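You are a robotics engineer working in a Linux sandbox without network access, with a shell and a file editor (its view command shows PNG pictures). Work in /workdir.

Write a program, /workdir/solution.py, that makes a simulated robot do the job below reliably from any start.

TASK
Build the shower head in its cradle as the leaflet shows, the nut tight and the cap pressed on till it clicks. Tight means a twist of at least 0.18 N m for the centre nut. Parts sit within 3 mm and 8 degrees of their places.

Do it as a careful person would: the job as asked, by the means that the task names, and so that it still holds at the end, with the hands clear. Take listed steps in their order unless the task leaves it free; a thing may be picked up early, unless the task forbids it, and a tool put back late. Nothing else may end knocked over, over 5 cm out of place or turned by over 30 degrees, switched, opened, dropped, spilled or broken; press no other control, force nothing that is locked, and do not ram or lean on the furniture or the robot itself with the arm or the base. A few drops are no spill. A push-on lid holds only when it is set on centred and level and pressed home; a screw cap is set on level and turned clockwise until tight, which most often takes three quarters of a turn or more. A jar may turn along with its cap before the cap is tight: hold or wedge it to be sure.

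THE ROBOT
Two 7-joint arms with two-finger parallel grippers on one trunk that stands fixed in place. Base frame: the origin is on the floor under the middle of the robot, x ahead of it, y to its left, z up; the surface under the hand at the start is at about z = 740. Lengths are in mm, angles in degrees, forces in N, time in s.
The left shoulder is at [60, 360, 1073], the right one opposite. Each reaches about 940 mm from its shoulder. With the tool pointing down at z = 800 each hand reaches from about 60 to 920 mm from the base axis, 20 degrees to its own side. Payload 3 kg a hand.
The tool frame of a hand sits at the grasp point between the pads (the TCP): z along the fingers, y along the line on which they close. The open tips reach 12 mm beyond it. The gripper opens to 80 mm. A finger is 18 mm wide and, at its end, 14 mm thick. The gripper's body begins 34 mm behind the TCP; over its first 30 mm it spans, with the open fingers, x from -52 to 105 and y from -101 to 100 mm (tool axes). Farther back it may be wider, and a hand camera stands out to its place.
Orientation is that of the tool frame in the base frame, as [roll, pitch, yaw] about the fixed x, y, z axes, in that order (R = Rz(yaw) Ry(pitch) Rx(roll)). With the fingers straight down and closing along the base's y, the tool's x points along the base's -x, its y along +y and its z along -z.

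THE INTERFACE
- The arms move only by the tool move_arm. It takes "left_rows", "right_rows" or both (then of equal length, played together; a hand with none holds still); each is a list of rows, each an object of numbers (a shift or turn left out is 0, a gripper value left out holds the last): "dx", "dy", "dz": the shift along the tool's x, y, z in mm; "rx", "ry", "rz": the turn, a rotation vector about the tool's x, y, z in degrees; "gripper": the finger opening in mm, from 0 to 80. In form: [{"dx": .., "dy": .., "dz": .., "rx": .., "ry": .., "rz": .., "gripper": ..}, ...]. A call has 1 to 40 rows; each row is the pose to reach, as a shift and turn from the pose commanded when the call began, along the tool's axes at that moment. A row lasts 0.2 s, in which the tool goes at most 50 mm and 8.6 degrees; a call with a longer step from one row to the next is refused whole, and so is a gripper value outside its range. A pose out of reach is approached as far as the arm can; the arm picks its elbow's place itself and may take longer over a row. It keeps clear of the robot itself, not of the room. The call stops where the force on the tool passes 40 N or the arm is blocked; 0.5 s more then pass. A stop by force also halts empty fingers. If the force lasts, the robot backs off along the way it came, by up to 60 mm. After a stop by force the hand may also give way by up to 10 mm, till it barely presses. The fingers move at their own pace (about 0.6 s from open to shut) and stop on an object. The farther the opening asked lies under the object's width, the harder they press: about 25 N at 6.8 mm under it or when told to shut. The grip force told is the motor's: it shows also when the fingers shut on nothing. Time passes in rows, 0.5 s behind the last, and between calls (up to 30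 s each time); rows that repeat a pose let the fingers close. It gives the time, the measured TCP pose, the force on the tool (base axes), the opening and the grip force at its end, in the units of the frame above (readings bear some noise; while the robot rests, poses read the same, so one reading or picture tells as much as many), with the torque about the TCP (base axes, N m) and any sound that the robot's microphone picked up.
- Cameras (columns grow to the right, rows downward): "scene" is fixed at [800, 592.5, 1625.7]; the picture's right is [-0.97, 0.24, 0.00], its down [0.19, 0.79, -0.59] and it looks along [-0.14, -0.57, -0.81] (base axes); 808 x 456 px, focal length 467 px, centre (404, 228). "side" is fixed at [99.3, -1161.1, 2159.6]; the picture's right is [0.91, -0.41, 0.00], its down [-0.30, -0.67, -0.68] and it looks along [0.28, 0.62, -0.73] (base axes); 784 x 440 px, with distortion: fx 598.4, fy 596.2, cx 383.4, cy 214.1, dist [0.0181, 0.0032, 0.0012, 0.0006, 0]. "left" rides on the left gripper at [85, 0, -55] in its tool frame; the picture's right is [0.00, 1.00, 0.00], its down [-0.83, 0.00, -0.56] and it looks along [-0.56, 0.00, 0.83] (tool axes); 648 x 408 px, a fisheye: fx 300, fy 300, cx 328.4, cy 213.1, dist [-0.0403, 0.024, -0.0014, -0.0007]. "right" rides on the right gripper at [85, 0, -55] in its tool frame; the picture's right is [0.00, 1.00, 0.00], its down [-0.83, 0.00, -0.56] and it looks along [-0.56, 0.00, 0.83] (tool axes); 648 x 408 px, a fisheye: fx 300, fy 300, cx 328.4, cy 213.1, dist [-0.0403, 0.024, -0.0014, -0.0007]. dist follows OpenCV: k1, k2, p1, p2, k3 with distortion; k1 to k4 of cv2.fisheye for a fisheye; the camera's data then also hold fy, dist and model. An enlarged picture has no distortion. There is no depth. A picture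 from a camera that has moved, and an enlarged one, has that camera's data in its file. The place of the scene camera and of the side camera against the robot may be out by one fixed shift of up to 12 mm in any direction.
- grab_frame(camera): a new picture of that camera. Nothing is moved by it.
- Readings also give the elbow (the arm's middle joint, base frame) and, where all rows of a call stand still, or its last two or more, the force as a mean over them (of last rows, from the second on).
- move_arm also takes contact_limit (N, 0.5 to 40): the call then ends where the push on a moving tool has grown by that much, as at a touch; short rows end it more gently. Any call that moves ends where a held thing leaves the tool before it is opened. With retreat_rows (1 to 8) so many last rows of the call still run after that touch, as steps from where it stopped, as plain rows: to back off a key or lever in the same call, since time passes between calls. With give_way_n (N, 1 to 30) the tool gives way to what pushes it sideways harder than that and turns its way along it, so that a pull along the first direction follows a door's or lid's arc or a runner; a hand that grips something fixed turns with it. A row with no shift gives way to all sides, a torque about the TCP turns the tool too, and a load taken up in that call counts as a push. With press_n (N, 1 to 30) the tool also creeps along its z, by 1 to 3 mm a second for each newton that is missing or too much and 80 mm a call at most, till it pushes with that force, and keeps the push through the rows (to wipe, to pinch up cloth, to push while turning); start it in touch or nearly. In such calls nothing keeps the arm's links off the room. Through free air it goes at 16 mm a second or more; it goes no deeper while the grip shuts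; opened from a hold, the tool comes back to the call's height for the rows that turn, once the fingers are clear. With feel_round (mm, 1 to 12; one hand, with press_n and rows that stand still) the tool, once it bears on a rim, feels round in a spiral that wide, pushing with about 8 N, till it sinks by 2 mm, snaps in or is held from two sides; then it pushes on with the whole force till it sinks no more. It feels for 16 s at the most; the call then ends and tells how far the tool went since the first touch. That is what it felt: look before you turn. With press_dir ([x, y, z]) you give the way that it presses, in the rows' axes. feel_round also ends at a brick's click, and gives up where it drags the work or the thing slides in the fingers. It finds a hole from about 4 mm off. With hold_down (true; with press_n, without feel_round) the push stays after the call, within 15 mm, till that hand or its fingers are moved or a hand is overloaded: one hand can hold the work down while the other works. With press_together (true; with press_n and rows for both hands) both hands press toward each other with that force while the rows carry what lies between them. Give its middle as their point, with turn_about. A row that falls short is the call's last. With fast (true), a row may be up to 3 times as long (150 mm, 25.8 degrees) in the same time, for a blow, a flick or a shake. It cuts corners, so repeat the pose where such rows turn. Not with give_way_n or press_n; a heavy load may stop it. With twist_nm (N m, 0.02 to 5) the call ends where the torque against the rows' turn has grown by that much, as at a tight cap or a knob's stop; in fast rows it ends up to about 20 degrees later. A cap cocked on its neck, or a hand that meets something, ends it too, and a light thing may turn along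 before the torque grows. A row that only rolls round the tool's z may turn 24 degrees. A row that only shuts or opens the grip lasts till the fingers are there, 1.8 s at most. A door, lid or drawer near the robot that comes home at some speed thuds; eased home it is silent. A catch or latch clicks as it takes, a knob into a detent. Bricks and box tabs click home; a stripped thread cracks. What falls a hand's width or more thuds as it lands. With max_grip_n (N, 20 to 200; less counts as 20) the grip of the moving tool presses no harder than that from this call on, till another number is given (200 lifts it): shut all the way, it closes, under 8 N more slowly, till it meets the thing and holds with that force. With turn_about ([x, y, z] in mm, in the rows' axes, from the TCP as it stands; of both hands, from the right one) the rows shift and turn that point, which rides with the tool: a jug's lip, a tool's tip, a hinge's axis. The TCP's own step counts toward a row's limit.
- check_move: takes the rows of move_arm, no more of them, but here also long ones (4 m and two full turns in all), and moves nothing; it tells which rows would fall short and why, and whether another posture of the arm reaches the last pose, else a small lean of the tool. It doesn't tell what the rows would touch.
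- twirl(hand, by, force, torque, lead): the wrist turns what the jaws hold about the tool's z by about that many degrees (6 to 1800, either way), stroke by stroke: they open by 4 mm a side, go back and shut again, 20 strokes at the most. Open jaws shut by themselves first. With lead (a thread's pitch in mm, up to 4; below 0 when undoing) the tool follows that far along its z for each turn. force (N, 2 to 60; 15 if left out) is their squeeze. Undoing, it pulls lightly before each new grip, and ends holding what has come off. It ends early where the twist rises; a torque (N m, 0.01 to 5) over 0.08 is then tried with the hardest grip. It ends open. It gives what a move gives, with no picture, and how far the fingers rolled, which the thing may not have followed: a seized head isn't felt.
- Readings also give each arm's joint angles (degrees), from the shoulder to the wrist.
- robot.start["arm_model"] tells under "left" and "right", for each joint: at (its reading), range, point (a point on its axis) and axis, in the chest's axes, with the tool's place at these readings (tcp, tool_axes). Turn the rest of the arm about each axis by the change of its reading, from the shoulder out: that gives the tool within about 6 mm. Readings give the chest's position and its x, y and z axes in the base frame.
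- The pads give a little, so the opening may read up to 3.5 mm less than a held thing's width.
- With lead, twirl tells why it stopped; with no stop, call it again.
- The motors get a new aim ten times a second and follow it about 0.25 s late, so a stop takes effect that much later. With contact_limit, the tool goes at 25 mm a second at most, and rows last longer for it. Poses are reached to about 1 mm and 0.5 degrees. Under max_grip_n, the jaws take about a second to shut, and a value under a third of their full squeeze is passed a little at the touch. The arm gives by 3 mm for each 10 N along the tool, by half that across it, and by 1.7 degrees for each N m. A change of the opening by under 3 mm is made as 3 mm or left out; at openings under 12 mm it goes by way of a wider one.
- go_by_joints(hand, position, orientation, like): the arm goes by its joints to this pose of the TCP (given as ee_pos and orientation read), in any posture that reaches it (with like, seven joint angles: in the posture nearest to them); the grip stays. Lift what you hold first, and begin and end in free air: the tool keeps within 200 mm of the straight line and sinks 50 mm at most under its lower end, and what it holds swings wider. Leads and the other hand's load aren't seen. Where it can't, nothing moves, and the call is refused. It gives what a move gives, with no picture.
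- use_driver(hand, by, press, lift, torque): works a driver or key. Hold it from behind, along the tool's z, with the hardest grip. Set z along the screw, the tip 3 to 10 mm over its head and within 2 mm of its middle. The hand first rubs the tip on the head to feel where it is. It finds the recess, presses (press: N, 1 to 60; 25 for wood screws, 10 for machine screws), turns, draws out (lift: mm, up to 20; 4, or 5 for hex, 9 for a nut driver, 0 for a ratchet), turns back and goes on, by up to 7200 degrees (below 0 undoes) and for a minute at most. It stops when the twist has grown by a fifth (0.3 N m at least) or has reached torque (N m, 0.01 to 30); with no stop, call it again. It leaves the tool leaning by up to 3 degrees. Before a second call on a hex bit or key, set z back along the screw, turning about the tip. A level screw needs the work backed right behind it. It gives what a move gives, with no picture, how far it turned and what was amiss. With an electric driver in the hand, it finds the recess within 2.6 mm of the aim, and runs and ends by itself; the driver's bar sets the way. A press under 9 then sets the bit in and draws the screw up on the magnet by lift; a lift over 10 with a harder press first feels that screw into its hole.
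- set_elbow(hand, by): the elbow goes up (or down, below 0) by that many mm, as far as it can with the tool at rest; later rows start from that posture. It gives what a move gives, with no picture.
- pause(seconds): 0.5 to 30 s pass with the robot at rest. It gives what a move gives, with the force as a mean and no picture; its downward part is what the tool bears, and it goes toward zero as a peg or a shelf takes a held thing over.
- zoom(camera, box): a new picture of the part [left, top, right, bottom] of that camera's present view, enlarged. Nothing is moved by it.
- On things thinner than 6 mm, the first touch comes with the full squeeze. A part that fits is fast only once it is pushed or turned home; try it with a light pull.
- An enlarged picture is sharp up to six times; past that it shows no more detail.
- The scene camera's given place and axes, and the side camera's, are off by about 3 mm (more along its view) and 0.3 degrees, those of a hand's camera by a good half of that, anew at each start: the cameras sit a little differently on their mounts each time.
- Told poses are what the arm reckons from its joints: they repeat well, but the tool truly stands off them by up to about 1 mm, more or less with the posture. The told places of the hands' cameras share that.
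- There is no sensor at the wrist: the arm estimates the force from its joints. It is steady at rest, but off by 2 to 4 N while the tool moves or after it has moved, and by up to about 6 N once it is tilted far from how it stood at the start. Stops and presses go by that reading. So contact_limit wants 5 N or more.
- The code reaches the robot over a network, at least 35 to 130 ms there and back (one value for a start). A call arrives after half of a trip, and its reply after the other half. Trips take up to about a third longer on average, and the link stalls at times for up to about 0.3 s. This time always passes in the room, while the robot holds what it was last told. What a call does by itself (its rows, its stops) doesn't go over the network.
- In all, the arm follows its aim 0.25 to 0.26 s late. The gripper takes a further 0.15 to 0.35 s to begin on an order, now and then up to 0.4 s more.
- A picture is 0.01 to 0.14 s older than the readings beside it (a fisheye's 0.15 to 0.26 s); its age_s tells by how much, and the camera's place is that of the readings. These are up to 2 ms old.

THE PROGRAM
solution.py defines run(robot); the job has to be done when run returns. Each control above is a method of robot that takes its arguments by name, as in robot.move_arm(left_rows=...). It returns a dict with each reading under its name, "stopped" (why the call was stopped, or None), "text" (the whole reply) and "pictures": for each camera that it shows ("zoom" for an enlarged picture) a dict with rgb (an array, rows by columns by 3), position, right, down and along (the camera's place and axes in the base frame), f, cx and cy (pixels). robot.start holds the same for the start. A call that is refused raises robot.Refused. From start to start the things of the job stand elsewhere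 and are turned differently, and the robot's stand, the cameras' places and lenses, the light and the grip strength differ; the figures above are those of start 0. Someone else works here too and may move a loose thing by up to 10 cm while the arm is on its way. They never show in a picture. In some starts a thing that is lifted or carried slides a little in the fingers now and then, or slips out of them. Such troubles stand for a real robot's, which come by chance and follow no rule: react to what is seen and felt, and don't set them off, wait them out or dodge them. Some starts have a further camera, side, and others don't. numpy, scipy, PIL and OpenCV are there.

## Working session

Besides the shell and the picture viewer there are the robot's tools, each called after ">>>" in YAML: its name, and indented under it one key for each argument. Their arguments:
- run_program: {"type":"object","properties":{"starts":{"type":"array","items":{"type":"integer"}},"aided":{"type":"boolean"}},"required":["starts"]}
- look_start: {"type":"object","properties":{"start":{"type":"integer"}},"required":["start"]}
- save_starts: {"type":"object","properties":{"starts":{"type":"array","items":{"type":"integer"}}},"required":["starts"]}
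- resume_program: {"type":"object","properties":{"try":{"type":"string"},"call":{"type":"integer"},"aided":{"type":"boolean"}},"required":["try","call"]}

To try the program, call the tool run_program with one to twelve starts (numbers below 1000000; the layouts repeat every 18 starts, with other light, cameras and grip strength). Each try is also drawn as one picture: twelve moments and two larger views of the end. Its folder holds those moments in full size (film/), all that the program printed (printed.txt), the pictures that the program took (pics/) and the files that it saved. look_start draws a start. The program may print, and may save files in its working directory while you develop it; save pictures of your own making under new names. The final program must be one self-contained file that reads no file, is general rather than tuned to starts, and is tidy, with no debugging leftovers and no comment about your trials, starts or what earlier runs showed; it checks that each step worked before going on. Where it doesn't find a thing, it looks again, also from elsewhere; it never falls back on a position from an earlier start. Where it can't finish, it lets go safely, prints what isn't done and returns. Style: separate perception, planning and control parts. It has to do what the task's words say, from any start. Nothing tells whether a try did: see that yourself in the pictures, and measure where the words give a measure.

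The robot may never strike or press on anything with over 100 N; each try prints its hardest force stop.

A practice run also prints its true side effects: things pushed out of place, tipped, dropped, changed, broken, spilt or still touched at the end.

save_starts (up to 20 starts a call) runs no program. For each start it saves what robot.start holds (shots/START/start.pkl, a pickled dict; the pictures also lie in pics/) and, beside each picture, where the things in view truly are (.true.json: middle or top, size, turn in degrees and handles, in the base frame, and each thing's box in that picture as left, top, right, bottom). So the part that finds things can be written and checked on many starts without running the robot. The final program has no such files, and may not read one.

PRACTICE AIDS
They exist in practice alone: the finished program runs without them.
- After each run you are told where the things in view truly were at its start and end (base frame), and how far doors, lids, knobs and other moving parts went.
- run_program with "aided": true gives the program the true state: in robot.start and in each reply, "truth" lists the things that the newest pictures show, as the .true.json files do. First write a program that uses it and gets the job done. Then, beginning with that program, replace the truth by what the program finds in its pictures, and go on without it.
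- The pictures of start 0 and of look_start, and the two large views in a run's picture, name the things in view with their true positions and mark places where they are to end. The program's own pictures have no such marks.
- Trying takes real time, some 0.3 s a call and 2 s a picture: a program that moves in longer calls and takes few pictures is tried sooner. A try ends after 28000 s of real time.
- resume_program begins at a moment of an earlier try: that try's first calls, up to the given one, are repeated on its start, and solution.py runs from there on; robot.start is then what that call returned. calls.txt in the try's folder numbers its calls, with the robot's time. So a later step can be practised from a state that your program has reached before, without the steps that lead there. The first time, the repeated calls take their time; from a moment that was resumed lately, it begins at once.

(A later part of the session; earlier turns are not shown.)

```bash
cd /workdir && cat dev/src/10_base.py dev/src/20_models.py dev/src/60_control.py
```

```text
"""Assemble a shower head in its cradle with a two-armed robot.

Sections: geometry, part models, perception, planning, control, the job.
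Lengths are in mm, angles in degrees, forces in N.  A pose is a 4 x 4 matrix;
the frame of a part lies in the middle of its underside, z along its axis.
"""
import contextlib
import functools
import itertools
import math
import re
from dataclasses import dataclass, field

import cv2
import numpy as np
from scipy import ndimage
from scipy.optimize import least_squares
from scipy.spatial.transform import Rotation


# ------------------------------------------------------------------ geometry

UP = np.array([0.0, 0.0, 1.0])
AREA_CORNER, AREA_SIZE = np.array([220, -720]), np.array([940, 1440])    # what the maps cover


def pose(position=(0, 0, 0), rotation=None):
    matrix = np.eye(4)
    matrix[:3, 3] = position
    if rotation is not None:
        matrix[:3, :3] = rotation
    return matrix


def turn(vector):
    """Rotation matrix of a rotation vector."""
    return Rotation.from_rotvec(np.array(vector, float), degrees=True).as_matrix()


def turn_vector(rotation):
    return Rotation.from_matrix(rotation).as_rotvec(degrees=True)


def inverse(frame):
    return pose(-frame[:3, :3].T @ frame[:3, 3], frame[:3, :3].T)


def apply(frame, points):
    return np.asarray(points, float) @ frame[:3, :3].T + frame[:3, 3]


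def apply_each(frames, points):
    frames = np.reshape(frames, (-1, 4, 4))
    return points @ frames[:, :3, :3].transpose(0, 2, 1) + frames[:, None, :3, 3]


def shifted(frame, shift):
    return pose(shift) @ frame


def raised(frame, height):
    return shifted(frame, UP * height)


def upright(position, yaw=0.0):
    return pose(position, turn(UP * yaw))


def turned(frame, angle):
    """A pose turned about its own z."""
    return frame @ upright((0, 0, 0), angle)


def wrap(angle, period=360.0):
    return (angle + period / 2) % period - period / 2


def unit(vectors):
    return vectors / np.linalg.norm(vectors, axis=-1, keepdims=True)


def heading(vectors):
    return np.degrees(np.arctan2(vectors[..., 1], vectors[..., 0]))


def direction(angle):
    return np.array([math.cos(math.radians(angle)), math.sin(math.radians(angle)), 0.0])


def yaw_of(frame):
    return heading(frame[:3, 0])


def tilt_of(frame):
    return math.degrees(math.acos(np.clip(frame[2, 2], -1, 1)))


def apart(a, b):
    """Horizontal distance between the origins of two poses."""
    return float(np.linalg.norm(a[:2, 3] - b[:2, 3]))


def pointing(yaw, lean=0.0):
    """Tool rotation with the fingers down, the hand camera facing `yaw`,
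    and the fingers swung toward `yaw` by `lean`."""
    return turn(UP * yaw) @ turn([0, -lean, 0]) @ np.diag([-1.0, 1.0, -1.0])


# --------------------------------------------------------------- part models

POD_CIRCLE = 46.0       # radius on which the six sockets and holes lie
FLOOR, LEDGE, RIM, SHOULDER, POST_TOP = 49.0, 61.0, 75.0, 94.8, 106.0   # heights in the housing
CARRIER_PLATE = 3.8     # thickness of the carrier under its sockets
TABLE_GUESS = 740.0     # until the cameras have measured it
REST_HEIGHT = 10        # the wooden rests
LEAFLET_SLOPE, LEAFLET_HEIGHT = 2.0, 275.0


@dataclass(eq=False)
class Model:
    """A part as a body of revolution; all figures are (radius, height)."""
    name: str
    tint: str
    profile: list                               # outline of the solid
    edges: list                                 # circles that show as edges
    walls: list = field(default_factory=list)   # (radius, low, high) silhouettes
    sixfold: list = field(default_factory=list)  # circles round each socket or hole
    sockets: tuple = None                       # six raised rings
    grip: tuple = None                          # gripped wall's radius, finger tips' height
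    grip_low: float = 1.2                       # lowest height that leaning tips may have
    by_wall: bool = False                       # a ring that is pinched by its wall
    reversible: bool = False                    # the same either way up
    hull: list = None                           # outline round blades that one sees through

    CELL = 0.2

    def __post_init__(self):
        corners = np.array(self.profile, float)
        self.radius, self.height = corners.max(axis=0)
        self.bore = corners[:, 0].min()
        self.large = self.radius > 50
        self._core = cv2.erode(self._section(self.profile), np.ones((5, 5), np.uint8)).astype(bool)
        solid = self._section(self.hull or self.profile)
        self._tops = np.where(solid.any(axis=0),
                              (len(solid) - 1 - solid[::-1].argmax(axis=0)) * self.CELL, -np.inf)

    def _section(self, corners):
        cells = np.round(np.array(corners) / self.CELL).astype(np.int32)
        return cv2.fillPoly(np.zeros(cells.max(axis=0)[::-1] + 3, np.uint8), [cells], 1)

    @property
    def width(self):
        """What lies between the fingers."""
        return self.radius - self.bore if self.by_wall else 2 * self.grip[0]

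    def encloses(self, points):
        """Which points of the part's frame lie well inside it."""
        column = (np.hypot(points[..., 0], points[..., 1]) / self.CELL).astype(int)
        row = np.floor(points[..., 2] / self.CELL).astype(int)
        rows, columns = self._core.shape
        return (row >= 0) & self._core[np.clip(row, 0, rows - 1), np.minimum(column, columns - 1)]

    def top(self, radius):
        """Height of the upper surface at these radii; minus infinity beside the part."""
        return self._tops[np.minimum((radius / self.CELL).astype(int), len(self._tops) - 1)]

    def surface(self):
        """Points all over the part."""
        corners = np.array(self.hull or self.profile, float)
        stations = [station for start, end in zip(corners, np.roll(corners, 1, axis=0))
                    for station in np.linspace(start, end, math.ceil(abs(end - start)[0] / 9) + 1, endpoint=False)]
        return np.array([radius * direction(angle) + height * UP for radius, height in stations
                         for angle in np.linspace(0, 360, math.ceil(0.7 * radius), endpoint=False)])

    def outline(self, eye):
        """Points and tangents of the edges, for an eye given in the part's frame."""
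        circles = [(np.zeros(3), *edge) for edge in self.edges]
        circles += [(POD_CIRCLE * direction(angle), *edge)
                    for edge in self.sixfold for angle in range(0, 360, 60)]
        points, tangents = [], []
        for centre, radius, height in circles:
            count = int(np.clip(2.5 * radius, 20, 110)) if centre.any() else int(np.clip(4 * radius, 40, 110))
            angles = np.arange(count) * (2 * np.pi / count)
            out = np.stack([np.cos(angles), np.sin(angles), 0 * angles], axis=1)
            points.append(centre + radius * out + height * UP)
            tangents.append(np.cross(UP, out))
        distance = np.hypot(eye[0], eye[1])
        for radius, low, high in self.walls:
            if distance > 2 * radius:
                heights = np.arange(low + 0.7, high - 0.5, max(0.8, (high - low) / 24))
                for side in (-1, 1):
                    angle = heading(eye) + side * math.degrees(math.acos(radius / distance))
                    points.append(radius * direction(angle) + np.outer(heights, UP))
                    tangents.append(np.tile(UP, (len(heights), 1)))
        return np.concatenate(points), np.concatenate(tangents)


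def ring(inner, outer, height):
    return [(inner, 0), (outer, 0), (outer, height), (inner, height)]


def pod(name, tint):
    return Model(name, tint, [(0, 0), (14, 0), (14, 10), (11.8, 10), (11.8, 18), (10, 20), (0, 20)],
                 edges=[(13.9, 0.4), (13.9, 10), (11.7, 18), (9.9, 20)],
                 walls=[(13.9, 0, 10), (11.7, 11, 18)], grip=(11.8, 11.5), grip_low=11.0)


HOUSING = Model(
    "housing", "pale",
    [(0, 0), (82, 0), (82, 5), (66, 5), (66, 45), (78, 45), (78, RIM), (74.4, RIM), (74.4, LEDGE),
     (65.9, LEDGE), (65.9, FLOOR), (6, FLOOR), (6, SHOULDER), (4.8, SHOULDER), (4.8, 103.5),
     (4, POST_TOP), (0, POST_TOP)],
    edges=[(77.95, RIM - 0.35), (74.4, RIM), (65.9, LEDGE), (4, POST_TOP)],
    walls=[(6, FLOOR + 4, SHOULDER - 1)])
STRAINER = Model("strainer", "pale", ring(6.5, 17, 9),
                 edges=[(6.5, 9), (17, 8.55), (17, 0.3), (6.5, 0)], grip=(17, 2.5), reversible=True)
LIMITER = Model("flow limiter", "green", ring(6.5, 12.5, 8.5),
                edges=[(6.5, 8.5), (12.5, 8.1), (12.5, 0.3), (6.5, 0)],
                walls=[(12.5, 0, 8)], grip=(12.5, 2.0), reversible=True)
SEAL = Model("seal", "dark", ring(66.4, 73.1, 5.6),
             edges=[(66.4, 5.6), (73.1, 5.1), (66.4, 0.2), (73.1, 0.4)], grip=(69.75, 1.6), by_wall=True)
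CARRIER = Model(
    "pod carrier", "pale",
    [(6.7, 0), (73.5, 0), (73.5, CARRIER_PLATE), (12, CARRIER_PLATE), (12, 14), (11, 15), (6.7, 15)],
    edges=[(73.5, 3.1), (73.5, 0.3), (6.7, 15), (12, 13.9)],
    sixfold=[(4.9, 3.7), (14.6, 7.9), (16.5, 7.4)], sockets=(16.5, 8.0), grip=(12, 9.0), grip_low=5.0)
RAIN_POD, MIST_POD = pod("rain pod", "blue"), pod("mist pod", "orange")
TURBINE = Model("turbine", "red", [(12.5, 0), (24, 0), (24, 1.2), (16.5, 1.2), (16.5, 9.3), (12.5, 9.3)],
                edges=[(12.5, 9.3), (16.5, 8.9), (24, 0.4), (12.5, 0)], grip=(24, 2.5),
                hull=ring(12.5, 24, 9.3))
FACE = Model(
    "spray face", "pale",
    [(74.5, 0), (78, 0), (78, 10), (19, 10), (19, 18.5), (18, 19.7), (6.7, 19.7), (6.7, 7), (74.5, 7)],
    edges=[(78, 8.8), (77.3, 10), (6.7, 19.7), (19, 18.5), (18, 19.7)],
    sixfold=[(12.6, 10)], grip=(19, 11.5), grip_low=11.2)
NUT = Model("centre nut", "brass", ring(5.4, 15, 12),
            edges=[(5.4, 12), (15, 11.5), (15, 0.4)], grip=(15, 2.0), reversible=True)
CAP = Model("trim cap", "dark", [(15.3, 0), (19, 0), (19, 14), (16.9, 16), (0, 16), (0, 13), (15.3, 13)],
            edges=[(19, 14), (16.9, 16), (18.7, 0.3), (15.5, 0)], walls=[(18.7, 0, 10)], grip=(19, 4.0))


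@dataclass(eq=False)
class Step:
    """One step of the leaflet."""
    model: Model
    seat: float             # height of the part's place
    guide: float            # height from which it has to be centred
    drop: float = 0.0       # how far over its place the fingers may let it go
    proud: float = 0.0      # how far over its place it rests until it is screwed or pressed on
    socket: float = None    # bearing of its socket on the carrier

    @property
    def poise(self):
        """The height from which the part is lowered."""
        return max(POST_TOP + 7, self.guide + 13)


CARRIER_SEAT = LEDGE + SEAL.height
DECK = CARRIER_SEAT + CARRIER_PLATE
STEPS = [
    Step(STRAINER, FLOOR, SHOULDER, drop=16),
    Step(LIMITER, FLOOR + STRAINER.height, SHOULDER, drop=9),
    Step(SEAL, LEDGE, RIM, drop=14),
    Step(CARRIER, CARRIER_SEAT, SHOULDER, drop=5),
    *[Step(RAIN_POD, DECK, DECK + 4.2, drop=1.5, socket=angle) for angle in (60, 180, 300)],
    *[Step(MIST_POD, DECK, DECK + 4.2, drop=1.5, socket=angle) for angle in (0, 120, 240)],
    Step(TURBINE, DECK, CARRIER_SEAT + CARRIER.height, drop=10),
    Step(FACE, RIM, SHOULDER - 7, drop=6),
    Step(NUT, SHOULDER, POST_TOP, proud=9.2),
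    Step(CAP, SHOULDER, SHOULDER + NUT.height, proud=2),
]
THREAD_PITCH = 1.5


@dataclass(eq=False)
class Thing:
    model: Model
    pose: np.ndarray

    @property
    def middle(self):
        return apply(self.pose, UP * self.model.height / 2)

    @property
    def tipped(self):
        """Whether it lies on its side or on its head."""
        return tilt_of(self.pose) > 45 and not self.model.large

    def surface(self):
        return apply(self.pose, self.model.surface)

    def encloses(self, points):
        return self.model.encloses(apply(inverse(self.pose), points))

    def top(self, places):
        """Height of the upper surface over horizontal places."""
        offsets = places - self.middle[:2]
        if self.tipped:
            return np.where(np.linalg.norm(offsets, axis=-1) < self.model.radius, self.surface()[:, 2].max(), -np.inf)
        slope = offsets @ self.pose[:2, 2] / self.pose[2, 2]
        heights = self.model.top(np.linalg.norm(offsets, axis=-1))
        if self.model.sockets:
            radius, height = self.model.sockets
            for angle in range(0, 360, 60):
                centre = apply(self.pose, POD_CIRCLE * direction(angle))[:2]
                heights[np.linalg.norm(places - centre, axis=-1) < radius] = height
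        return self.pose[2, 3] - slope + heights


@dataclass
class Gripper:
    """Fingers and palm at a tool pose, as far as they hide things from the camera."""
    pose: np.ndarray
    opening: float

    def encloses(self, points):
        x, y, z = np.moveaxis(apply(inverse(self.pose), points), -1, 0)
        out = np.abs(y) - self.opening / 2
        finger = (np.abs(x) < 11) & (z < 13) & (out > -1.2) & (out < np.clip(10 - z, 15.5, 29))
        return finger | ((np.abs(x) < 33) & (z < -33))


# ------------------------------------------------------------------- control

class Trouble(Exception):
    """Something went otherwise than planned."""


class DeadEnd(Trouble):
    """A trouble that another attempt won't mend."""


class Hand:
    """One arm with its gripper and camera."""
    ROW_SHIFT, ROW_TURN, MAX_ROWS = 40.0, 8.0, 36
    TOUCH, GRIP = 7.0, 30.0

    def __init__(self, robot, name):
        self.robot, self.name = robot, name
        self.offset = np.zeros(3)   # makes the readings of both arms agree
        self.load = None            # the held part, with its pose in the tool's frame
        self.clicked = False        # whether something has snapped in since the last grip
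        self._read(robot.start)
        self.lens = robot.start["pictures"][name]
        self.mount = inverse(self.pose) @ camera_frame(self.lens)
        shoulder = np.add(robot.start["chest position"], robot.start["arm_model"][name]["point"][0])
        self.arm = Arm(shoulder)

    def _read(self, reply):
        self.reply = reply
        self.clicked |= bool(re.search(r"heard:.*(snap|click)", reply.get("text", "")))
        self.opening = float(reply[f"{self.name}_gripper_width"])
        self.squeeze = float(reply[f"{self.name}_grasp_force"])
        self.force = np.array(reply[f"{self.name}_wrist_force"], float)

    @property
    def pose(self):
        angles = self.reply[f"{self.name}_orientation"]
        return pose(self.reply[f"{self.name}_ee_pos"] + self.offset,
                    Rotation.from_euler("xyz", angles, degrees=True).as_matrix())

    @property
    def held(self):
        return Thing(self.load.model, self.pose @ self.load.pose)

    # pictures

    def viewpoint(self, point, yaw, lean, distance):
        """The tool pose from which the camera looks straight at a point."""
        rotation = pointing(yaw, lean)
        return pose(point - rotation @ apply(self.mount, distance * UP), rotation)

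    def look(self):
        picture = self.robot.grab_frame(camera=self.name)["pictures"][self.name]
        return View(picture, self.pose @ self.mount)

    def zoom(self, point, radius):
        """A picture of what lies within `radius` of a point, enlarged as far as that allows."""
        whole = View(self.lens, self.pose @ self.mount)
        distance = np.linalg.norm(point - whole.eye)
        if radius > 0.6 * distance:
            return self.look()
        ray = (point - whole.eye) / distance
        across = np.cross(whole.frame[:3, 1], ray)
        sides = np.array([across, np.cross(ray, across)])
        sides *= radius / np.linalg.norm(sides, axis=1, keepdims=True)
        pixels = whole.project(point + np.vstack([sides, -sides]))
        middle = np.clip((pixels.min(axis=0) + pixels.max(axis=0)) / 2, 30, whole.size - 30)
        half = np.maximum(np.ptp(pixels, axis=0) / 2, 40)
        box = np.concatenate([np.maximum(middle - half, 0), np.minimum(middle + half, whole.size)])
        reply = self.robot.zoom(camera=self.name, box=[int(round(edge)) for edge in box])
        return View(reply["pictures"]["zoom"], whole.frame)

    def look_round(self, point, radius, distance, terrain):
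        """Pictures of what lies within `radius` of a point, from as many of three sides as the hand gets to."""
        views = []
        for roll in (100, 10, -80):
            yaw = self.arm.neutral_yaw(point) + self.arm.side * roll
            for tool in (self.viewpoint(point, yaw, lean, distance) for lean in (-10, 10, -30)):
                if terrain.admits(self.arm, tool) and terrain.overlap(apply(tool, hand_points(80, 80)), 12) < -15:
                    self.travel(tool, terrain, 80)
                    views.append(self.zoom(point, radius))
                    break
        return views

    def locate(self, thing, spreads, others=(), axes=np.eye(3), view=None):
        """Fits a thing in a picture of this hand, minding what hides it."""
        if view is None:
            middle = apply(thing.pose, RIM * UP) if thing.model is HOUSING else thing.middle
            view = self.zoom(middle, 1.1 * thing.model.radius + 3 + 1.5 * max(spreads[-1][:3]))
        near = [other for other in others if other is not thing
                and apart(other.pose, thing.pose) < other.model.radius + thing.model.radius + 110]
        return best_fit(view, thing, spreads, [Gripper(self.pose, self.opening), *near], axes)

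    # motion

    def follow(self, poses, opening=None, **options):
        """Plays the poses in one call; gives the reason if it was stopped."""
        rows = []
        for target in poses:
            step = inverse(self.pose) @ target
            values = np.concatenate([step[:3, 3], turn_vector(step[:3, :3])])
            row = dict(zip(("dx", "dy", "dz", "rx", "ry", "rz"), np.round(values, 3).tolist()))
            rows.append(row if opening is None else {**row, "gripper": float(opening)})
        try:
            self._read(self.robot.move_arm(**{f"{self.name}_rows": rows}, **options))
        except self.robot.Refused as refusal:
            raise Trouble(f"a move was refused: {refusal}") from refusal
        stopped = self.reply["stopped"]
        if self.load and (self.opening < self.load.model.width / 2 or "left the tool" in str(stopped)):
            name, self.load = self.load.model.name, None
            raise Trouble(f"the {name} slipped out of the {self.name} hand")
        return stopped

    def _go(self, targets, step, rest, opening=None, **options):
        path = [self.pose]
        for target in targets:
            path += self.arm.line(path[-1], target, step, self.ROW_TURN)
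        path = path[1:] + [path[-1]] * rest
        while path:
            count = 1
            while (count < min(len(path), self.MAX_ROWS)
                   and np.linalg.norm(turn_vector(self.pose[:3, :3].T @ path[count][:3, :3])) < 160):
                count += 1
            stopped = self.follow(path[:count], opening, **options)
            if stopped:
                return stopped
            path = path[count:]
        return None

    def move(self, *targets, opening=None, step=ROW_SHIFT, rest=1):
        """Goes straight through the targets, which lie in free air."""
        stopped = self._go(targets, step, rest, opening)
        if stopped:
            raise Trouble(f"the {self.name} hand was stopped: {stopped}")

    def feel(self, *targets, step=3.0, force=TOUCH):
        """Goes slowly through the targets until it touches something; tells whether it did."""
        return bool(self._go(targets, step, 1, contact_limit=force))

    def lower(self, goal, gain, step=4.0):
        """Lowers the held part to a pose; tells whether it touched something.

        The joints' play changes with each move, so only the share `gain` of the
        sideways miss is made up for.
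        """
        held = self.held.pose
        miss = (held - goal)[:3, 3] * [1, 1, 0]
        skew = turn_vector(held[:3, :3] @ goal[:3, :3].T)
        aim = pose(goal[:3, 3] + (1 - gain) * miss, turn((1 - gain) * skew) @ goal[:3, :3])
        return self.feel(aim @ inverse(self.load.pose), step=step)

    def travel(self, goal, terrain, opening=None):
        """Goes over whatever is in the way; a held part is carried low and slowly."""
        points = hand_points(0, max(self.opening, opening or 0))
        if self.load:
            points = np.vstack([points, self.load.surface()])
        route = plan_route(self.arm, self.pose, goal, terrain, points, 35 if self.load else 60)
        self.move(*route, opening=opening, step=22 if self.load else self.ROW_SHIFT, rest=2)
        if np.linalg.norm((goal - self.pose)[:3, 3]) > 6:
            raise Trouble(f"the {self.name} hand fell short of its goal")

    def screw(self, centre, angle, pitch=0.0):
        """Turns clockwise round a vertical axis, sinking as a thread does."""
        angles = np.linspace(0, angle, math.ceil(abs(angle) / 7.5) + 1)[1:]
        self.move(*[upright(centre - pitch * share / 360 * UP, -share) @ pose(-centre) @ self.pose
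                    for share in angles])

    def bear_down(self, force):
        """Presses on what lies just below, and keeps pressing; tells whether it does."""
        idle = self.force[2]
        self.feel(raised(self.pose, -12), step=0.8)
        stopped = self.follow([self.pose] * 10, press_n=force, hold_down=True,
                              press_dir=np.round(self.pose[:3, :3].T @ -UP, 3).tolist())
        return not stopped and self.force[2] - idle > 0.6 * force

    def shut(self):
        self.clicked = False
        self.follow([self.pose] * 2, 0, max_grip_n=self.GRIP)
        self.follow([self.pose])

    def open(self, opening):
        self.load = None
        self.follow([self.pose] * 3, opening)

    def park(self, table):
        goal = pose([400, 400 * self.arm.side, table + 280], pointing(0))
        if np.abs(goal - self.pose).max() > 3:
            above = raised(self.pose, max(0, table + 200 - self.pose[2, 3]))
            self.move(above, above, goal, rest=0)
            self._untwist()

    def _untwist(self):
        """The upper arm winds up little by little, until the shoulder's joint runs out; this unwinds it."""
        joints = self.reply[f"{self.name}_joint angles"]
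        if abs(joints[2]) > 35:
            with contextlib.suppress(self.robot.Refused):
                self._read(self.robot.go_by_joints(
                    hand=self.name, position=self.reply[f"{self.name}_ee_pos"],
                    orientation=self.reply[f"{self.name}_orientation"], like=(joints * (np.arange(7) % 2)).tolist()))
```

```bash
cd /workdir && cat dev/src/55_grasp.py
```

```text
def box_points(x, y, z, spacing):
    """Points on the faces of a box."""
    axes = [np.linspace(low, high, math.ceil((high - low) / spacing) + 1) for low, high in (x, y, z)]
    points = np.stack(np.meshgrid(*axes, indexing="ij"), axis=-1)
    on_face = np.ones(points.shape[:3], bool)
    on_face[1:-1, 1:-1, 1:-1] = False
    return points[on_face]


HAND_BODY = np.vstack([
    box_points((-24, 24), (-102, 102), (-75, -34), 7),      # palm
    box_points((-32, 32), (-102, 102), (-125, -75), 12),
    box_points((-52, -24), (-18, 18), (-82, -42), 7),       # cable box
    box_points((74, 116), (-17, 17), (-86, -46), 7),        # camera
    box_points((30, 74), (-6, 6), (-96, -70), 7),           # camera strut
    box_points((-55, 55), (-80, 80), (-250, -110), 20)])    # wrist


def finger_points(closed, opened):
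    """Points of one finger on its way between two openings."""
    return np.vstack([box_points((-9, 9), (closed / 2, opened / 2 + 14), (-8, 12), 2.5),
                      box_points((-10, 10), (closed / 2 + 6, opened / 2 + 21), (-17, -8), 4),
                      box_points((-11, 11), (closed / 2 + 12, opened / 2 + 28), (-34, -17), 4)])


def hand_points(closed, opened):
    finger = finger_points(closed, opened)
    return np.vstack([HAND_BODY, finger, finger * [1, -1, 1]])


def underside(thing):
    """Points on the underside of a part."""
    model = thing.model
    return apply(thing.pose, [radius * direction(angle) for angle in range(0, 360, 4)
                              for radius in np.linspace(model.bore, model.radius, 2 if model.by_wall else 4)])


class Terrain:
    """Heights of all that stands on the table, on a millimetre grid."""
    MARGINS = (2, 3, 5, 8, 12)

    def __init__(self, table, fixtures, things):
        self.table = table
        fine = np.kron(fixtures, np.ones((TopView.CELL, TopView.CELL)))
        self.heights = np.where(fine > 0, table + fine, 0).astype(np.float32)
        self._widened = {}
        crown = [POST_TOP * UP, *(HOUSING.radius * direction(angle) + RIM * UP for angle in range(0, 360, 20))]
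        self._crowns = [apply(thing.pose, crown) for thing in things if thing.model is HOUSING]
        for thing in things:
            low = np.clip(np.floor(thing.middle[:2] - thing.model.radius - AREA_CORNER) - 2, 0, AREA_SIZE)
            high = np.clip(low + 2 * thing.model.radius + 6, 0, AREA_SIZE)
            window = tuple(slice(int(first), int(last)) for first, last in zip(low, high))
            places = np.moveaxis(np.mgrid[window], 0, -1) + AREA_CORNER
            self.heights[window] = np.maximum(self.heights[window], thing.top(places))

    def admits(self, arm, tools):
        """Which tool poses the arm reaches with its forearm clear of the table and the housing."""
        forearm = arm.forearm(tools)
        gaps = forearm[..., 2] - self.table - 5
        for crown in self._crowns:
            gaps = np.minimum(gaps, np.linalg.norm(forearm[..., None, :] - crown, axis=-1).min(axis=-1))
        return arm.reaches(tools) & (gaps.min(axis=0) > arm.FOREARM_RADIUS + 20)

    def overlap(self, points, margin):
        """How far each set of points (the last axes) has to rise to be over all within the margin."""
        if margin not in self._widened:
            disc = cv2.getStructuringElement(cv2.MORPH_ELLIPSE, (2 * margin + 1,) * 2)
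            self._widened[margin] = np.maximum(cv2.dilate(self.heights, disc), self.table)
        cells = np.clip(np.round(points[..., :2]).astype(int) - AREA_CORNER, 0, AREA_SIZE - 1)
        return np.max(self._widened[margin][cells[..., 0], cells[..., 1]] - points[..., 2], axis=-1)

    def clearance(self, points):
        """The widest margin by which each set of points clears everything."""
        clear = np.zeros(points.shape[:-2])
        for margin in self.MARGINS:
            clear[self.overlap(points, margin) < -0.8] = margin
        return clear


class World:
    """What is known of the housing, of the parts in it and of the table round it."""

    def __init__(self, housing):
        self.housing = housing
        self.table = housing.pose[2, 3]
        self.fitted, self.loose = [], []
        self.missed = []        # things that a close look didn't find where they seemed to be
        self.tried = []         # grasps that were made, well or not
        self.fixtures = self.room = np.zeros(TopView.SHAPE)
        self.table_tint = None

    def update(self, top_view):
        wanted = [step.model for step in STEPS[len(self.fitted):]]
        self.loose = top_view.find_parts(wanted, self.housing, self.missed)
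        for thing in self.loose:
            thing.pose = raised(thing.pose, max(0, self.table - underside(thing)[:, 2].min()))
        self.fixtures = top_view.fixtures([self.housing, *self.loose])
        self.room, self.table_tint = top_view.room(), top_view.tint

    def things(self, without=()):
        return [thing for thing in (self.housing, *self.fitted, *self.loose) if thing not in without]

    def terrain(self, without=()):
        return Terrain(self.table, self.fixtures, self.things(without))

    def lasting_terrain(self):
        """What will be in the way to the end: the fixtures and the closed housing."""
        return Terrain(self.table, self.fixtures, [self.housing, Thing(FACE, raised(self.housing.pose, RIM))])

    def part(self, model):
        return next((thing for thing in self.fitted if thing.model is model), None)

    def is_astray(self, thing):
        """Whether a part lies otherwise than on the table or its rest, the right way up."""
        return tilt_of(thing.pose) > 20 or thing.pose[2, 3] > self.table + 28

    def nearest(self, place, reach):
        """The loose things that come within reach of a pose, the nearest first."""
        gaps = {thing: apart(thing.pose, place) - thing.model.radius for thing in self.loose}
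        return sorted((thing for thing in gaps if gaps[thing] < reach), key=gaps.get)

    def add_fitted(self, part, step):
        """Takes a part as fitted; where it has little play, its seat tells more than its picture."""
        seat = self.seat(step)
        if part.model.sixfold:
            part.pose = upright([*part.pose[:2, 3], seat[2, 3]], yaw_of(part.pose))
        elif not step.proud:
            part.pose = seat
        self.fitted.append(part)

    def move_housing(self, place):
        shift = np.append(place[:2] - self.housing.pose[:2, 3], 0)
        for thing in (self.housing, *self.fitted):
            thing.pose = shifted(thing.pose, shift)

    def seat(self, step):
        """The pose in which a step's part is to end; the leaflet's top is the base's x."""
        carrier = self.part(CARRIER)
        yaw = wrap(yaw_of(carrier.pose), 60) if carrier else 0.0
        place = (self.part(NUT) or self.housing).pose[:3, 3]
        if step.socket is not None or step.model is TURBINE:
            place = carrier.pose[:3, 3]
        if step.socket is not None:
            place = place + POD_CIRCLE * direction(yaw + step.socket)
        return upright([*place[:2], self.table + step.seat], yaw)

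    def covering(self, part):
        """The loose things that lie over a part."""
        model = part.model
        places = np.array([part.middle[:2] + radius * direction(angle)[:2] for angle in range(0, 360, 5)
                           for radius in np.linspace(model.bore + 0.5, model.radius - 0.5, 8)])
        own = part.top(places)
        return [other for other in self.loose
                if other is not part and (other.model.large or other.pose[2, 3] > self.table + 3)
                and np.any((other.top(places) > own) & np.isfinite(own) & (other.middle[2] > part.middle[2] - 3))]


@dataclass
class Grasp:
    part: Thing
    arm: Arm
    local: np.ndarray   # the tool's pose in the part's frame
    width: float        # of what lies between the fingers
    opening: float
    clearance: float
    cost: float
    plan: object = None  # what is then done with the part

    @property
    def tool(self):
        return self.part.pose @ self.local

    def is_like(self, other):
        change = inverse(self.tool) @ other.tool
        return self.arm is other.arm and np.linalg.norm(change[:3, 3]) < 25 and np.trace(change[:3, :3]) > 2.8


@dataclass
class Release:
    yaw: float          # turn of the part against its seat
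    drop: float         # height over the seat at which the fingers let go
    cost: float


@dataclass
class Sweep:
    """A move that takes a part along the table, with a finger or with the held seal."""
    part: Thing
    arm: Arm
    tool: np.ndarray    # the tool's pose at the start
    way: np.ndarray     # its shift from there
    cost: float


@dataclass
class Holding:
    yaw: float          # the way the fingers point
    approach: list
    tool: np.ndarray


def cheapest(plans):
    """The plan that costs least; None if there is no feasible one."""
    return min((plan for plan in plans if plan and plan.cost < np.inf), key=lambda plan: plan.cost, default=None)


LEANS = (0, 4, -4, 8, -8, 12, -12, 17, -17, 22, -22, -27, -32, -38)
TIPPED_LEANS = range(-45, -205, -5)
RIGHTING_LEAN = -52                 # of the fingers as they set a tipped part down
SLACK, LEAST_SLACK = 10.0, 6.0      # how much wider than a part the fingers open


def grip_pose(model, yaw, lean, side=1):
    """The tool's pose, in the part's frame, with the pads on the gripped wall."""
    radius, tips = model.grip
    cos, sin = math.cos(math.radians(lean)), abs(math.sin(math.radians(lean)))
    tips = max(tips - (9 * cos - 4 * sin) * sin / cos, model.grip_low)
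    pads = np.array([0, side * radius * model.by_wall, tips + 4 * cos + 9 * sin])
    rotation = pointing(0, lean)
    return upright((0, 0, 0), yaw) @ pose(pads - 8 * rotation[:, 2], rotation)


def plan_release(arm, load, seat, terrain, most_drop, margin=0, yaws=None):
    """How to turn a held part on its seat so that the fingers have room; None if they haven't."""
    if yaws is None:
        yaws = range(0, 360, 60 if load.model.sixfold else 2 if load.model is TURBINE else 5)
    options = [(yaw, turned(seat, yaw) @ inverse(load.pose)) for yaw in yaws]
    options = [(yaw, tool) for yaw, tool in options if terrain.admits(arm, tool) and arm.reaches(raised(tool, 60))]
    if not options:
        return None
    width = load.model.width
    points = apply_each([tool for _, tool in options], hand_points(width, width + SLACK))
    drops = np.array([np.maximum(terrain.overlap(points, margin + more) + 0.6, 0) for more in (0, 1, 3)])
    costs = 0.3 * drops[0] + 0.15 * np.minimum(drops[1:], drops[0] + 10).sum(axis=0)
    roll = Arm.STROKE if load.model is NUT else 0
    return cheapest(Release(yaw, drop, cost + 0.01 * abs(arm.roll(tool) - roll))
                    for (yaw, tool), drop, cost in zip(options, drops[0], costs) if drop <= most_drop)


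@functools.cache
def grip_poses(model, lean):
    if lean in TIPPED_LEANS:
        rotation = pointing(0, lean)
        return np.array([upright((0, 0, 0), yaw) @ pose(model.height / 2 * UP - back * rotation[:, 2], rotation)
                         for yaw in range(0, 360, 6) for back in (7, 10)])
    return np.array([grip_pose(model, yaw, lean, side) for yaw in range(0, 360, 6)
                     for side in ((1, -1) if model.by_wall else (1,))])


def grasp_options(arms, part, terrain, leans=LEANS):
    """All grasps of a part that the arms reach without touching anything else, the upright ones first."""
    model = part.model
    width, leans = (2 * model.radius, TIPPED_LEANS) if part.tipped else (model.width, leans)
    for lean, arm in itertools.product(leans, arms):
        poses = grip_poses(model, lean)
        poses = poses[terrain.admits(arm, part.pose @ poses) & ((part.pose @ poses)[:, 2, 2] < -0.68)]
        tools = part.pose @ poses
        costs = (0.5 * abs(lean) + 0.015 * np.abs(arm.roll(tools)) + 0.01 * arm.stretch(tools)
                 - 0.02 * arm.side * tools[:, 1, 3] + 60 * np.maximum(np.abs(tools[:, 2, 1]) - 0.1, 0))
        for slack in (SLACK, LEAST_SLACK):
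            clearances = terrain.clearance(apply_each(tools, hand_points(width, width + slack)))
            for local, cost, clearance in zip(poses, costs, clearances):
                if clearance:
                    yield Grasp(part, arm, local, width, width + slack, clearance,
                                cost + 30 / clearance + SLACK - slack)


def plan_grasp(arms, part, world, purpose=None):
    """The best grasp of a part; one that was tried there before comes late.

    `purpose` plans, for an arm and its load, what is then done with the part, or gives None.
    """
    options = list(grasp_options(arms, part, world.terrain(without=[part])))
    tried = [grasp for grasp in world.tried if apart(grasp.part.pose, part.pose) < 15]
    for grasp in options:
        grasp.cost += 10 * sum(map(grasp.is_like, tried))
    options.sort(key=lambda grasp: grasp.cost)
    if purpose is None:
        return options[0] if options else None
    best, least, plans = None, np.inf, {}
    for grasp in options:
        if grasp.cost >= least:
            break
        load = Thing(part.model, inverse(grasp.local))
        spin = round(yaw_of(grasp.local)) % 60 if part.model.sixfold else 0
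        key = (grasp.arm, spin, *np.round(load.pose[:3, 2:], 2).ravel())
        if key not in plans:
            plans[key] = purpose(grasp.arm, load)
        grasp.plan = plans[key]
        if grasp.plan and grasp.cost + grasp.plan.cost < least:
            best, least = grasp, grasp.cost + grasp.plan.cost
    return best


def fitting(step, world):
    """The purpose of putting a part into its place."""
    terrain = world.terrain()

    def purpose(arm, load):
        if step.model is NUT and abs(load.pose[2, 2]) < 0.999:      # the wrist has to turn it
            return None
        return plan_release(arm, load, world.seat(step), terrain, step.drop, margin=1)
    return purpose


def any_grasp(arms, part, terrain):
    return next(grasp_options(arms, part, terrain), None)


def easy_grasp(arms, part, terrain):
    """A fairly upright grasp with room to spare, even if the part lies a little farther off than it seems."""
    farther = Thing(part.model, shifted(part.pose, (3, 0, 0)))
    options = grasp_options(arms, farther, terrain, [lean for lean in LEANS if abs(lean) < 25])
    return next((grasp for grasp in options if grasp.clearance >= 5), None)


def rake_poses(model, grip):
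    """Tool poses with the seal round a part that is to be drawn along x, the roomy ones first.

    The seal is slanted: low behind the part, high on the side where it is gripped.
    """
    poses = []
    shapes = [(8, 0), (14, 0), (20, 0), (20, 15), (14, 25), (8, 20), (8, 35), (6, 48)]
    for gap, (slant, aside), side in itertools.product((10, 5.5), shapes, (1, -1)):
        if aside or side > 0:
            offset = (SEAL.bore * math.cos(math.radians(slant)) - model.radius - gap) * direction(side * aside)
            rise = 1.2 + SEAL.radius * math.sin(math.radians(slant))
            slanted = pose(offset + rise * UP, turn((0, -slant, 0)))
            poses += [turned(slanted, spin - heading(grip[:3, 3])) for spin in (0, 30, -30, 60, -60, 90, -90)]
    return np.array(poses) @ grip


@functools.cache
def push_poses(model):
    """Tool poses with one finger of the open hand behind a part that is to be pushed along x, the upright ones first."""
    poses = []
    tilts = sorted(itertools.product((0, 10, -10, 20, -20, 32, -32), (0, 15, -15, 28, -28, 38, -38)),
                   key=lambda tilt: math.hypot(*tilt))
    for (lean, slant), yaw, side in itertools.product(tilts, (0, 90, 180, 270), (1, -1)):
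        pitch, roll = (slant, lean) if yaw % 180 else (lean, slant)
        rotation = turn((0, pitch, 0)) @ turn((roll, 0, 0)) @ pointing(yaw)
        if side * rotation[2, 1] < 0.01:
            finger = finger_points(80, 80) * [1, side, 1] @ rotation.T
            tip = rotation @ (0, side * 47, 12)
            for height in (2, 6.5)[:1 + (model.height > 11)]:
                rise = height - finger[:, 2].min()
                lead = finger[finger[:, 2] + rise < model.height + 2, 0].max()
                poses.append(pose((-lead - model.radius - 5, -tip[1], rise), rotation))
    return np.array(poses)


class Sweeper:
    """Plans how to take a part along the table to where the fingers get at it."""
    IDLE = 8            # the way before the part is met
    AWKWARD, STUCK = 100, 300      # costs of ending where it is hard, or still not possible, to grasp

    def __init__(self, arms, part, world, ignored=()):
        self.arms, self.part = arms, part
        self.terrain, self.lasting = world.terrain(without=[part, *ignored]), world.lasting_terrain()
        self.end_cost = functools.cache(self._end_cost)

    def _end_cost(self, angle, length):
        end = Thing(self.part.model, shifted(self.part.pose, length * direction(angle)))
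        crowding = 60 / max(self.terrain.clearance(underside(end) + UP), 1)
        for find, extra in ((easy_grasp, 0), (any_grasp, self.AWKWARD)):
            if grasp := find(self.arms, end, self.lasting):
                return grasp.cost + extra + crowding - 0.05 * length
        return self.STUCK - length

    def _best(self, arm, starts, points, margin):
        part, terrain, sweeps = self.part, self.terrain, []
        for angle in range(0, 360, 15):
            tools = upright(part.pose[:3, 3], angle) @ starts
            for length in range(0, 140, 8):
                way, moved = length * direction(angle), max(length - self.IDLE, 0)
                tools = tools[terrain.admits(arm, shifted(tools, way))]
                tools = tools[terrain.overlap(apply_each(shifted(tools, way), points), margin) < -0.8]
                if not len(tools) or terrain.overlap(underside(part) + moved * direction(angle) + UP, 2) > 0:
                    break
                if length > 20 and (length < 64 or length % 16 == 0):
                    cost = self.end_cost(angle, moved) + 0.4 * (180 - tilt_of(tools[0]))
                    sweeps.append(Sweep(part, arm, tools[0], way, cost))
        return cheapest(sweeps)

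    def rake(self, arm, load):
        """The purpose of drawing the part with the held seal to where it is easy to grasp."""
        points = np.vstack([hand_points(SEAL.width, SEAL.width), underside(load)])
        sweep = self._best(arm, rake_poses(self.part.model, inverse(load.pose)), points, 4)
        return sweep if sweep and sweep.cost < self.AWKWARD - 10 else None

    def push(self):
        return cheapest(self._best(arm, push_poses(self.part.model), hand_points(80, 80), 3) for arm in self.arms)


def plan_push(arms, parts, world):
    """A push with a finger for one of these parts, if it lies where no grasp gets at it."""
    lasting = world.lasting_terrain()
    return cheapest(Sweeper(arms, part, world).push() for part in parts
                    if not (part.model.large or world.covering(part) or any_grasp(arms, part, lasting)))


def plan_gathering(arms, world):
    """The next move toward having all small parts where the fingers get at them, if there is one.

    It is a grasp of the seal with the purpose of raking, or a grasp of a thing in the way with no purpose.
    """
    seal = next((thing for thing in world.loose if thing.model is SEAL), None)
    lasting = world.lasting_terrain()
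    stuck = [part for part in world.loose if seal and not part.model.large and not easy_grasp(arms, part, lasting)]
    for part in stuck:
        purpose = Sweeper(arms, part, world, [seal]).rake
        grasp = plan_grasp(arms, seal, world, purpose)
        if grasp:
            return (plan_clearing(arms, [seal], world), None) if world.covering(seal) else (grasp, purpose)
    for part in stuck:
        grasp = plan_grasp(arms, seal, world, Sweeper(arms, part, world, world.loose).rake)
        if grasp:
            middle = shifted(grasp.plan.tool @ inverse(grasp.local), grasp.plan.way / 2)
            grasp = first_grasp(arms, [thing for thing in world.nearest(middle, 130) if thing is not seal], world)
            if grasp:
                return grasp, None
    return None, None


def first_grasp(arms, things, world):
    """A grasp of the first of these things that lies free."""
    grasps = (plan_grasp(arms, thing, world) for thing in things if not world.covering(thing))
    return next(filter(None, grasps), None)


def plan_clearing(arms, parts, world, moved=()):
    """A grasp of the thing that has to be put aside before one of these parts can be fitted.

    With no part in sight, that is a large one which may hide it and isn't yet among the `moved`.
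    """
    suspects = [thing for part in parts for thing in world.covering(part) or [part, *world.nearest(part.pose, 110)]]
    if not parts:
        suspects = sorted((thing for thing in world.loose if thing.model.large and thing.model not in moved),
                          key=lambda thing: (thing.model is SEAL, -thing.middle[2]))
    return first_grasp(arms, suspects, world)


def footing(load):
    """The frame of a held part that is to stand on the table.

    A part that was gripped while tipped is turned as far as the hand can, and then falls onto its base or its side.
    """
    if tilt_of(load.pose) > 180 + RIGHTING_LEAN:
        return load.pose
    rotation = pointing(0, RIGHTING_LEAN).T
    return pose(load.middle + rotation[:, 2] * np.min((load.surface() - load.middle) @ rotation[:, 2]), rotation)


def plan_parking(arm, load, here, world):
    """A bare spot of the table to put a held part on, as its pose there."""
    room, foot = world.room.copy(), Thing(load.model, footing(load))
    for thing in world.things():
        distance = np.linalg.norm(TopView.PLACES - thing.middle[:2], axis=-1)
        room = np.minimum(room, distance - thing.model.radius - 50 * (thing.model is HOUSING))
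    easy = arm.shoulder[:2] + [480, 0]
    costs = (0.3 * np.linalg.norm(TopView.PLACES - here[:2], axis=-1) + np.linalg.norm(TopView.PLACES - easy, axis=-1)
             - 8 * np.minimum(room - load.model.radius, 50))
    costs[room < load.model.radius + 12] = np.inf
    terrain = world.terrain()
    for _ in range(12):
        if not np.isfinite(costs.min()):
            break
        place = TopView.PLACES[np.unravel_index(costs.argmin(), costs.shape)]
        seat = pose([*place, world.table])
        release = plan_release(arm, foot, seat, terrain, 3)
        if release:
            return raised(turned(seat, release.yaw), release.drop) @ inverse(foot.pose) @ load.pose
        costs[np.linalg.norm(TopView.PLACES - place, axis=-1) < 40] = np.inf
    return None


def plan_route(arm, start, goal, terrain, points, headroom):
    """Waypoints that take these points of the hand over everything: up first, down last."""
    line = np.array([start, *arm.line(start, goal, 20, 8)])
    places = apply_each(line, points)
    rise = np.maximum(terrain.overlap(places, 14) + 12, terrain.table + headroom - places[..., 2].min(axis=1))
    heights = np.maximum(ndimage.maximum_filter1d(line[:, 2, 3] + rise, 5), line[:, 2, 3])
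    line[:, 2, 3] = np.minimum(np.maximum.accumulate(heights), np.maximum.accumulate(heights[::-1])[::-1])
    return [line[0], line[0], *line[1:], line[-1], goal]


def plan_holding(arm, world):
    """How shut fingers get from the side to just over the face's rim; None if they don't."""
    terrain = world.terrain(without=[world.housing, *world.fitted])
    for yaw in -arm.side * np.array([70, 60, 80, 50, 90]):
        rotation, back = pointing(yaw, 58), -direction(yaw)
        rim = world.housing.pose[:3, 3] + (RIM + 15) * UP + 70 * back
        tool = pose(rim - rotation @ [9, 0, 12], rotation)
        if arm.reaches(tool) and terrain.overlap(apply(tool, HAND_BODY), 12) < -9:
            return Holding(yaw, [shifted(tool, 100 * back + 115 * UP), shifted(tool, 40 * back + 8 * UP)], tool)
    return None
```

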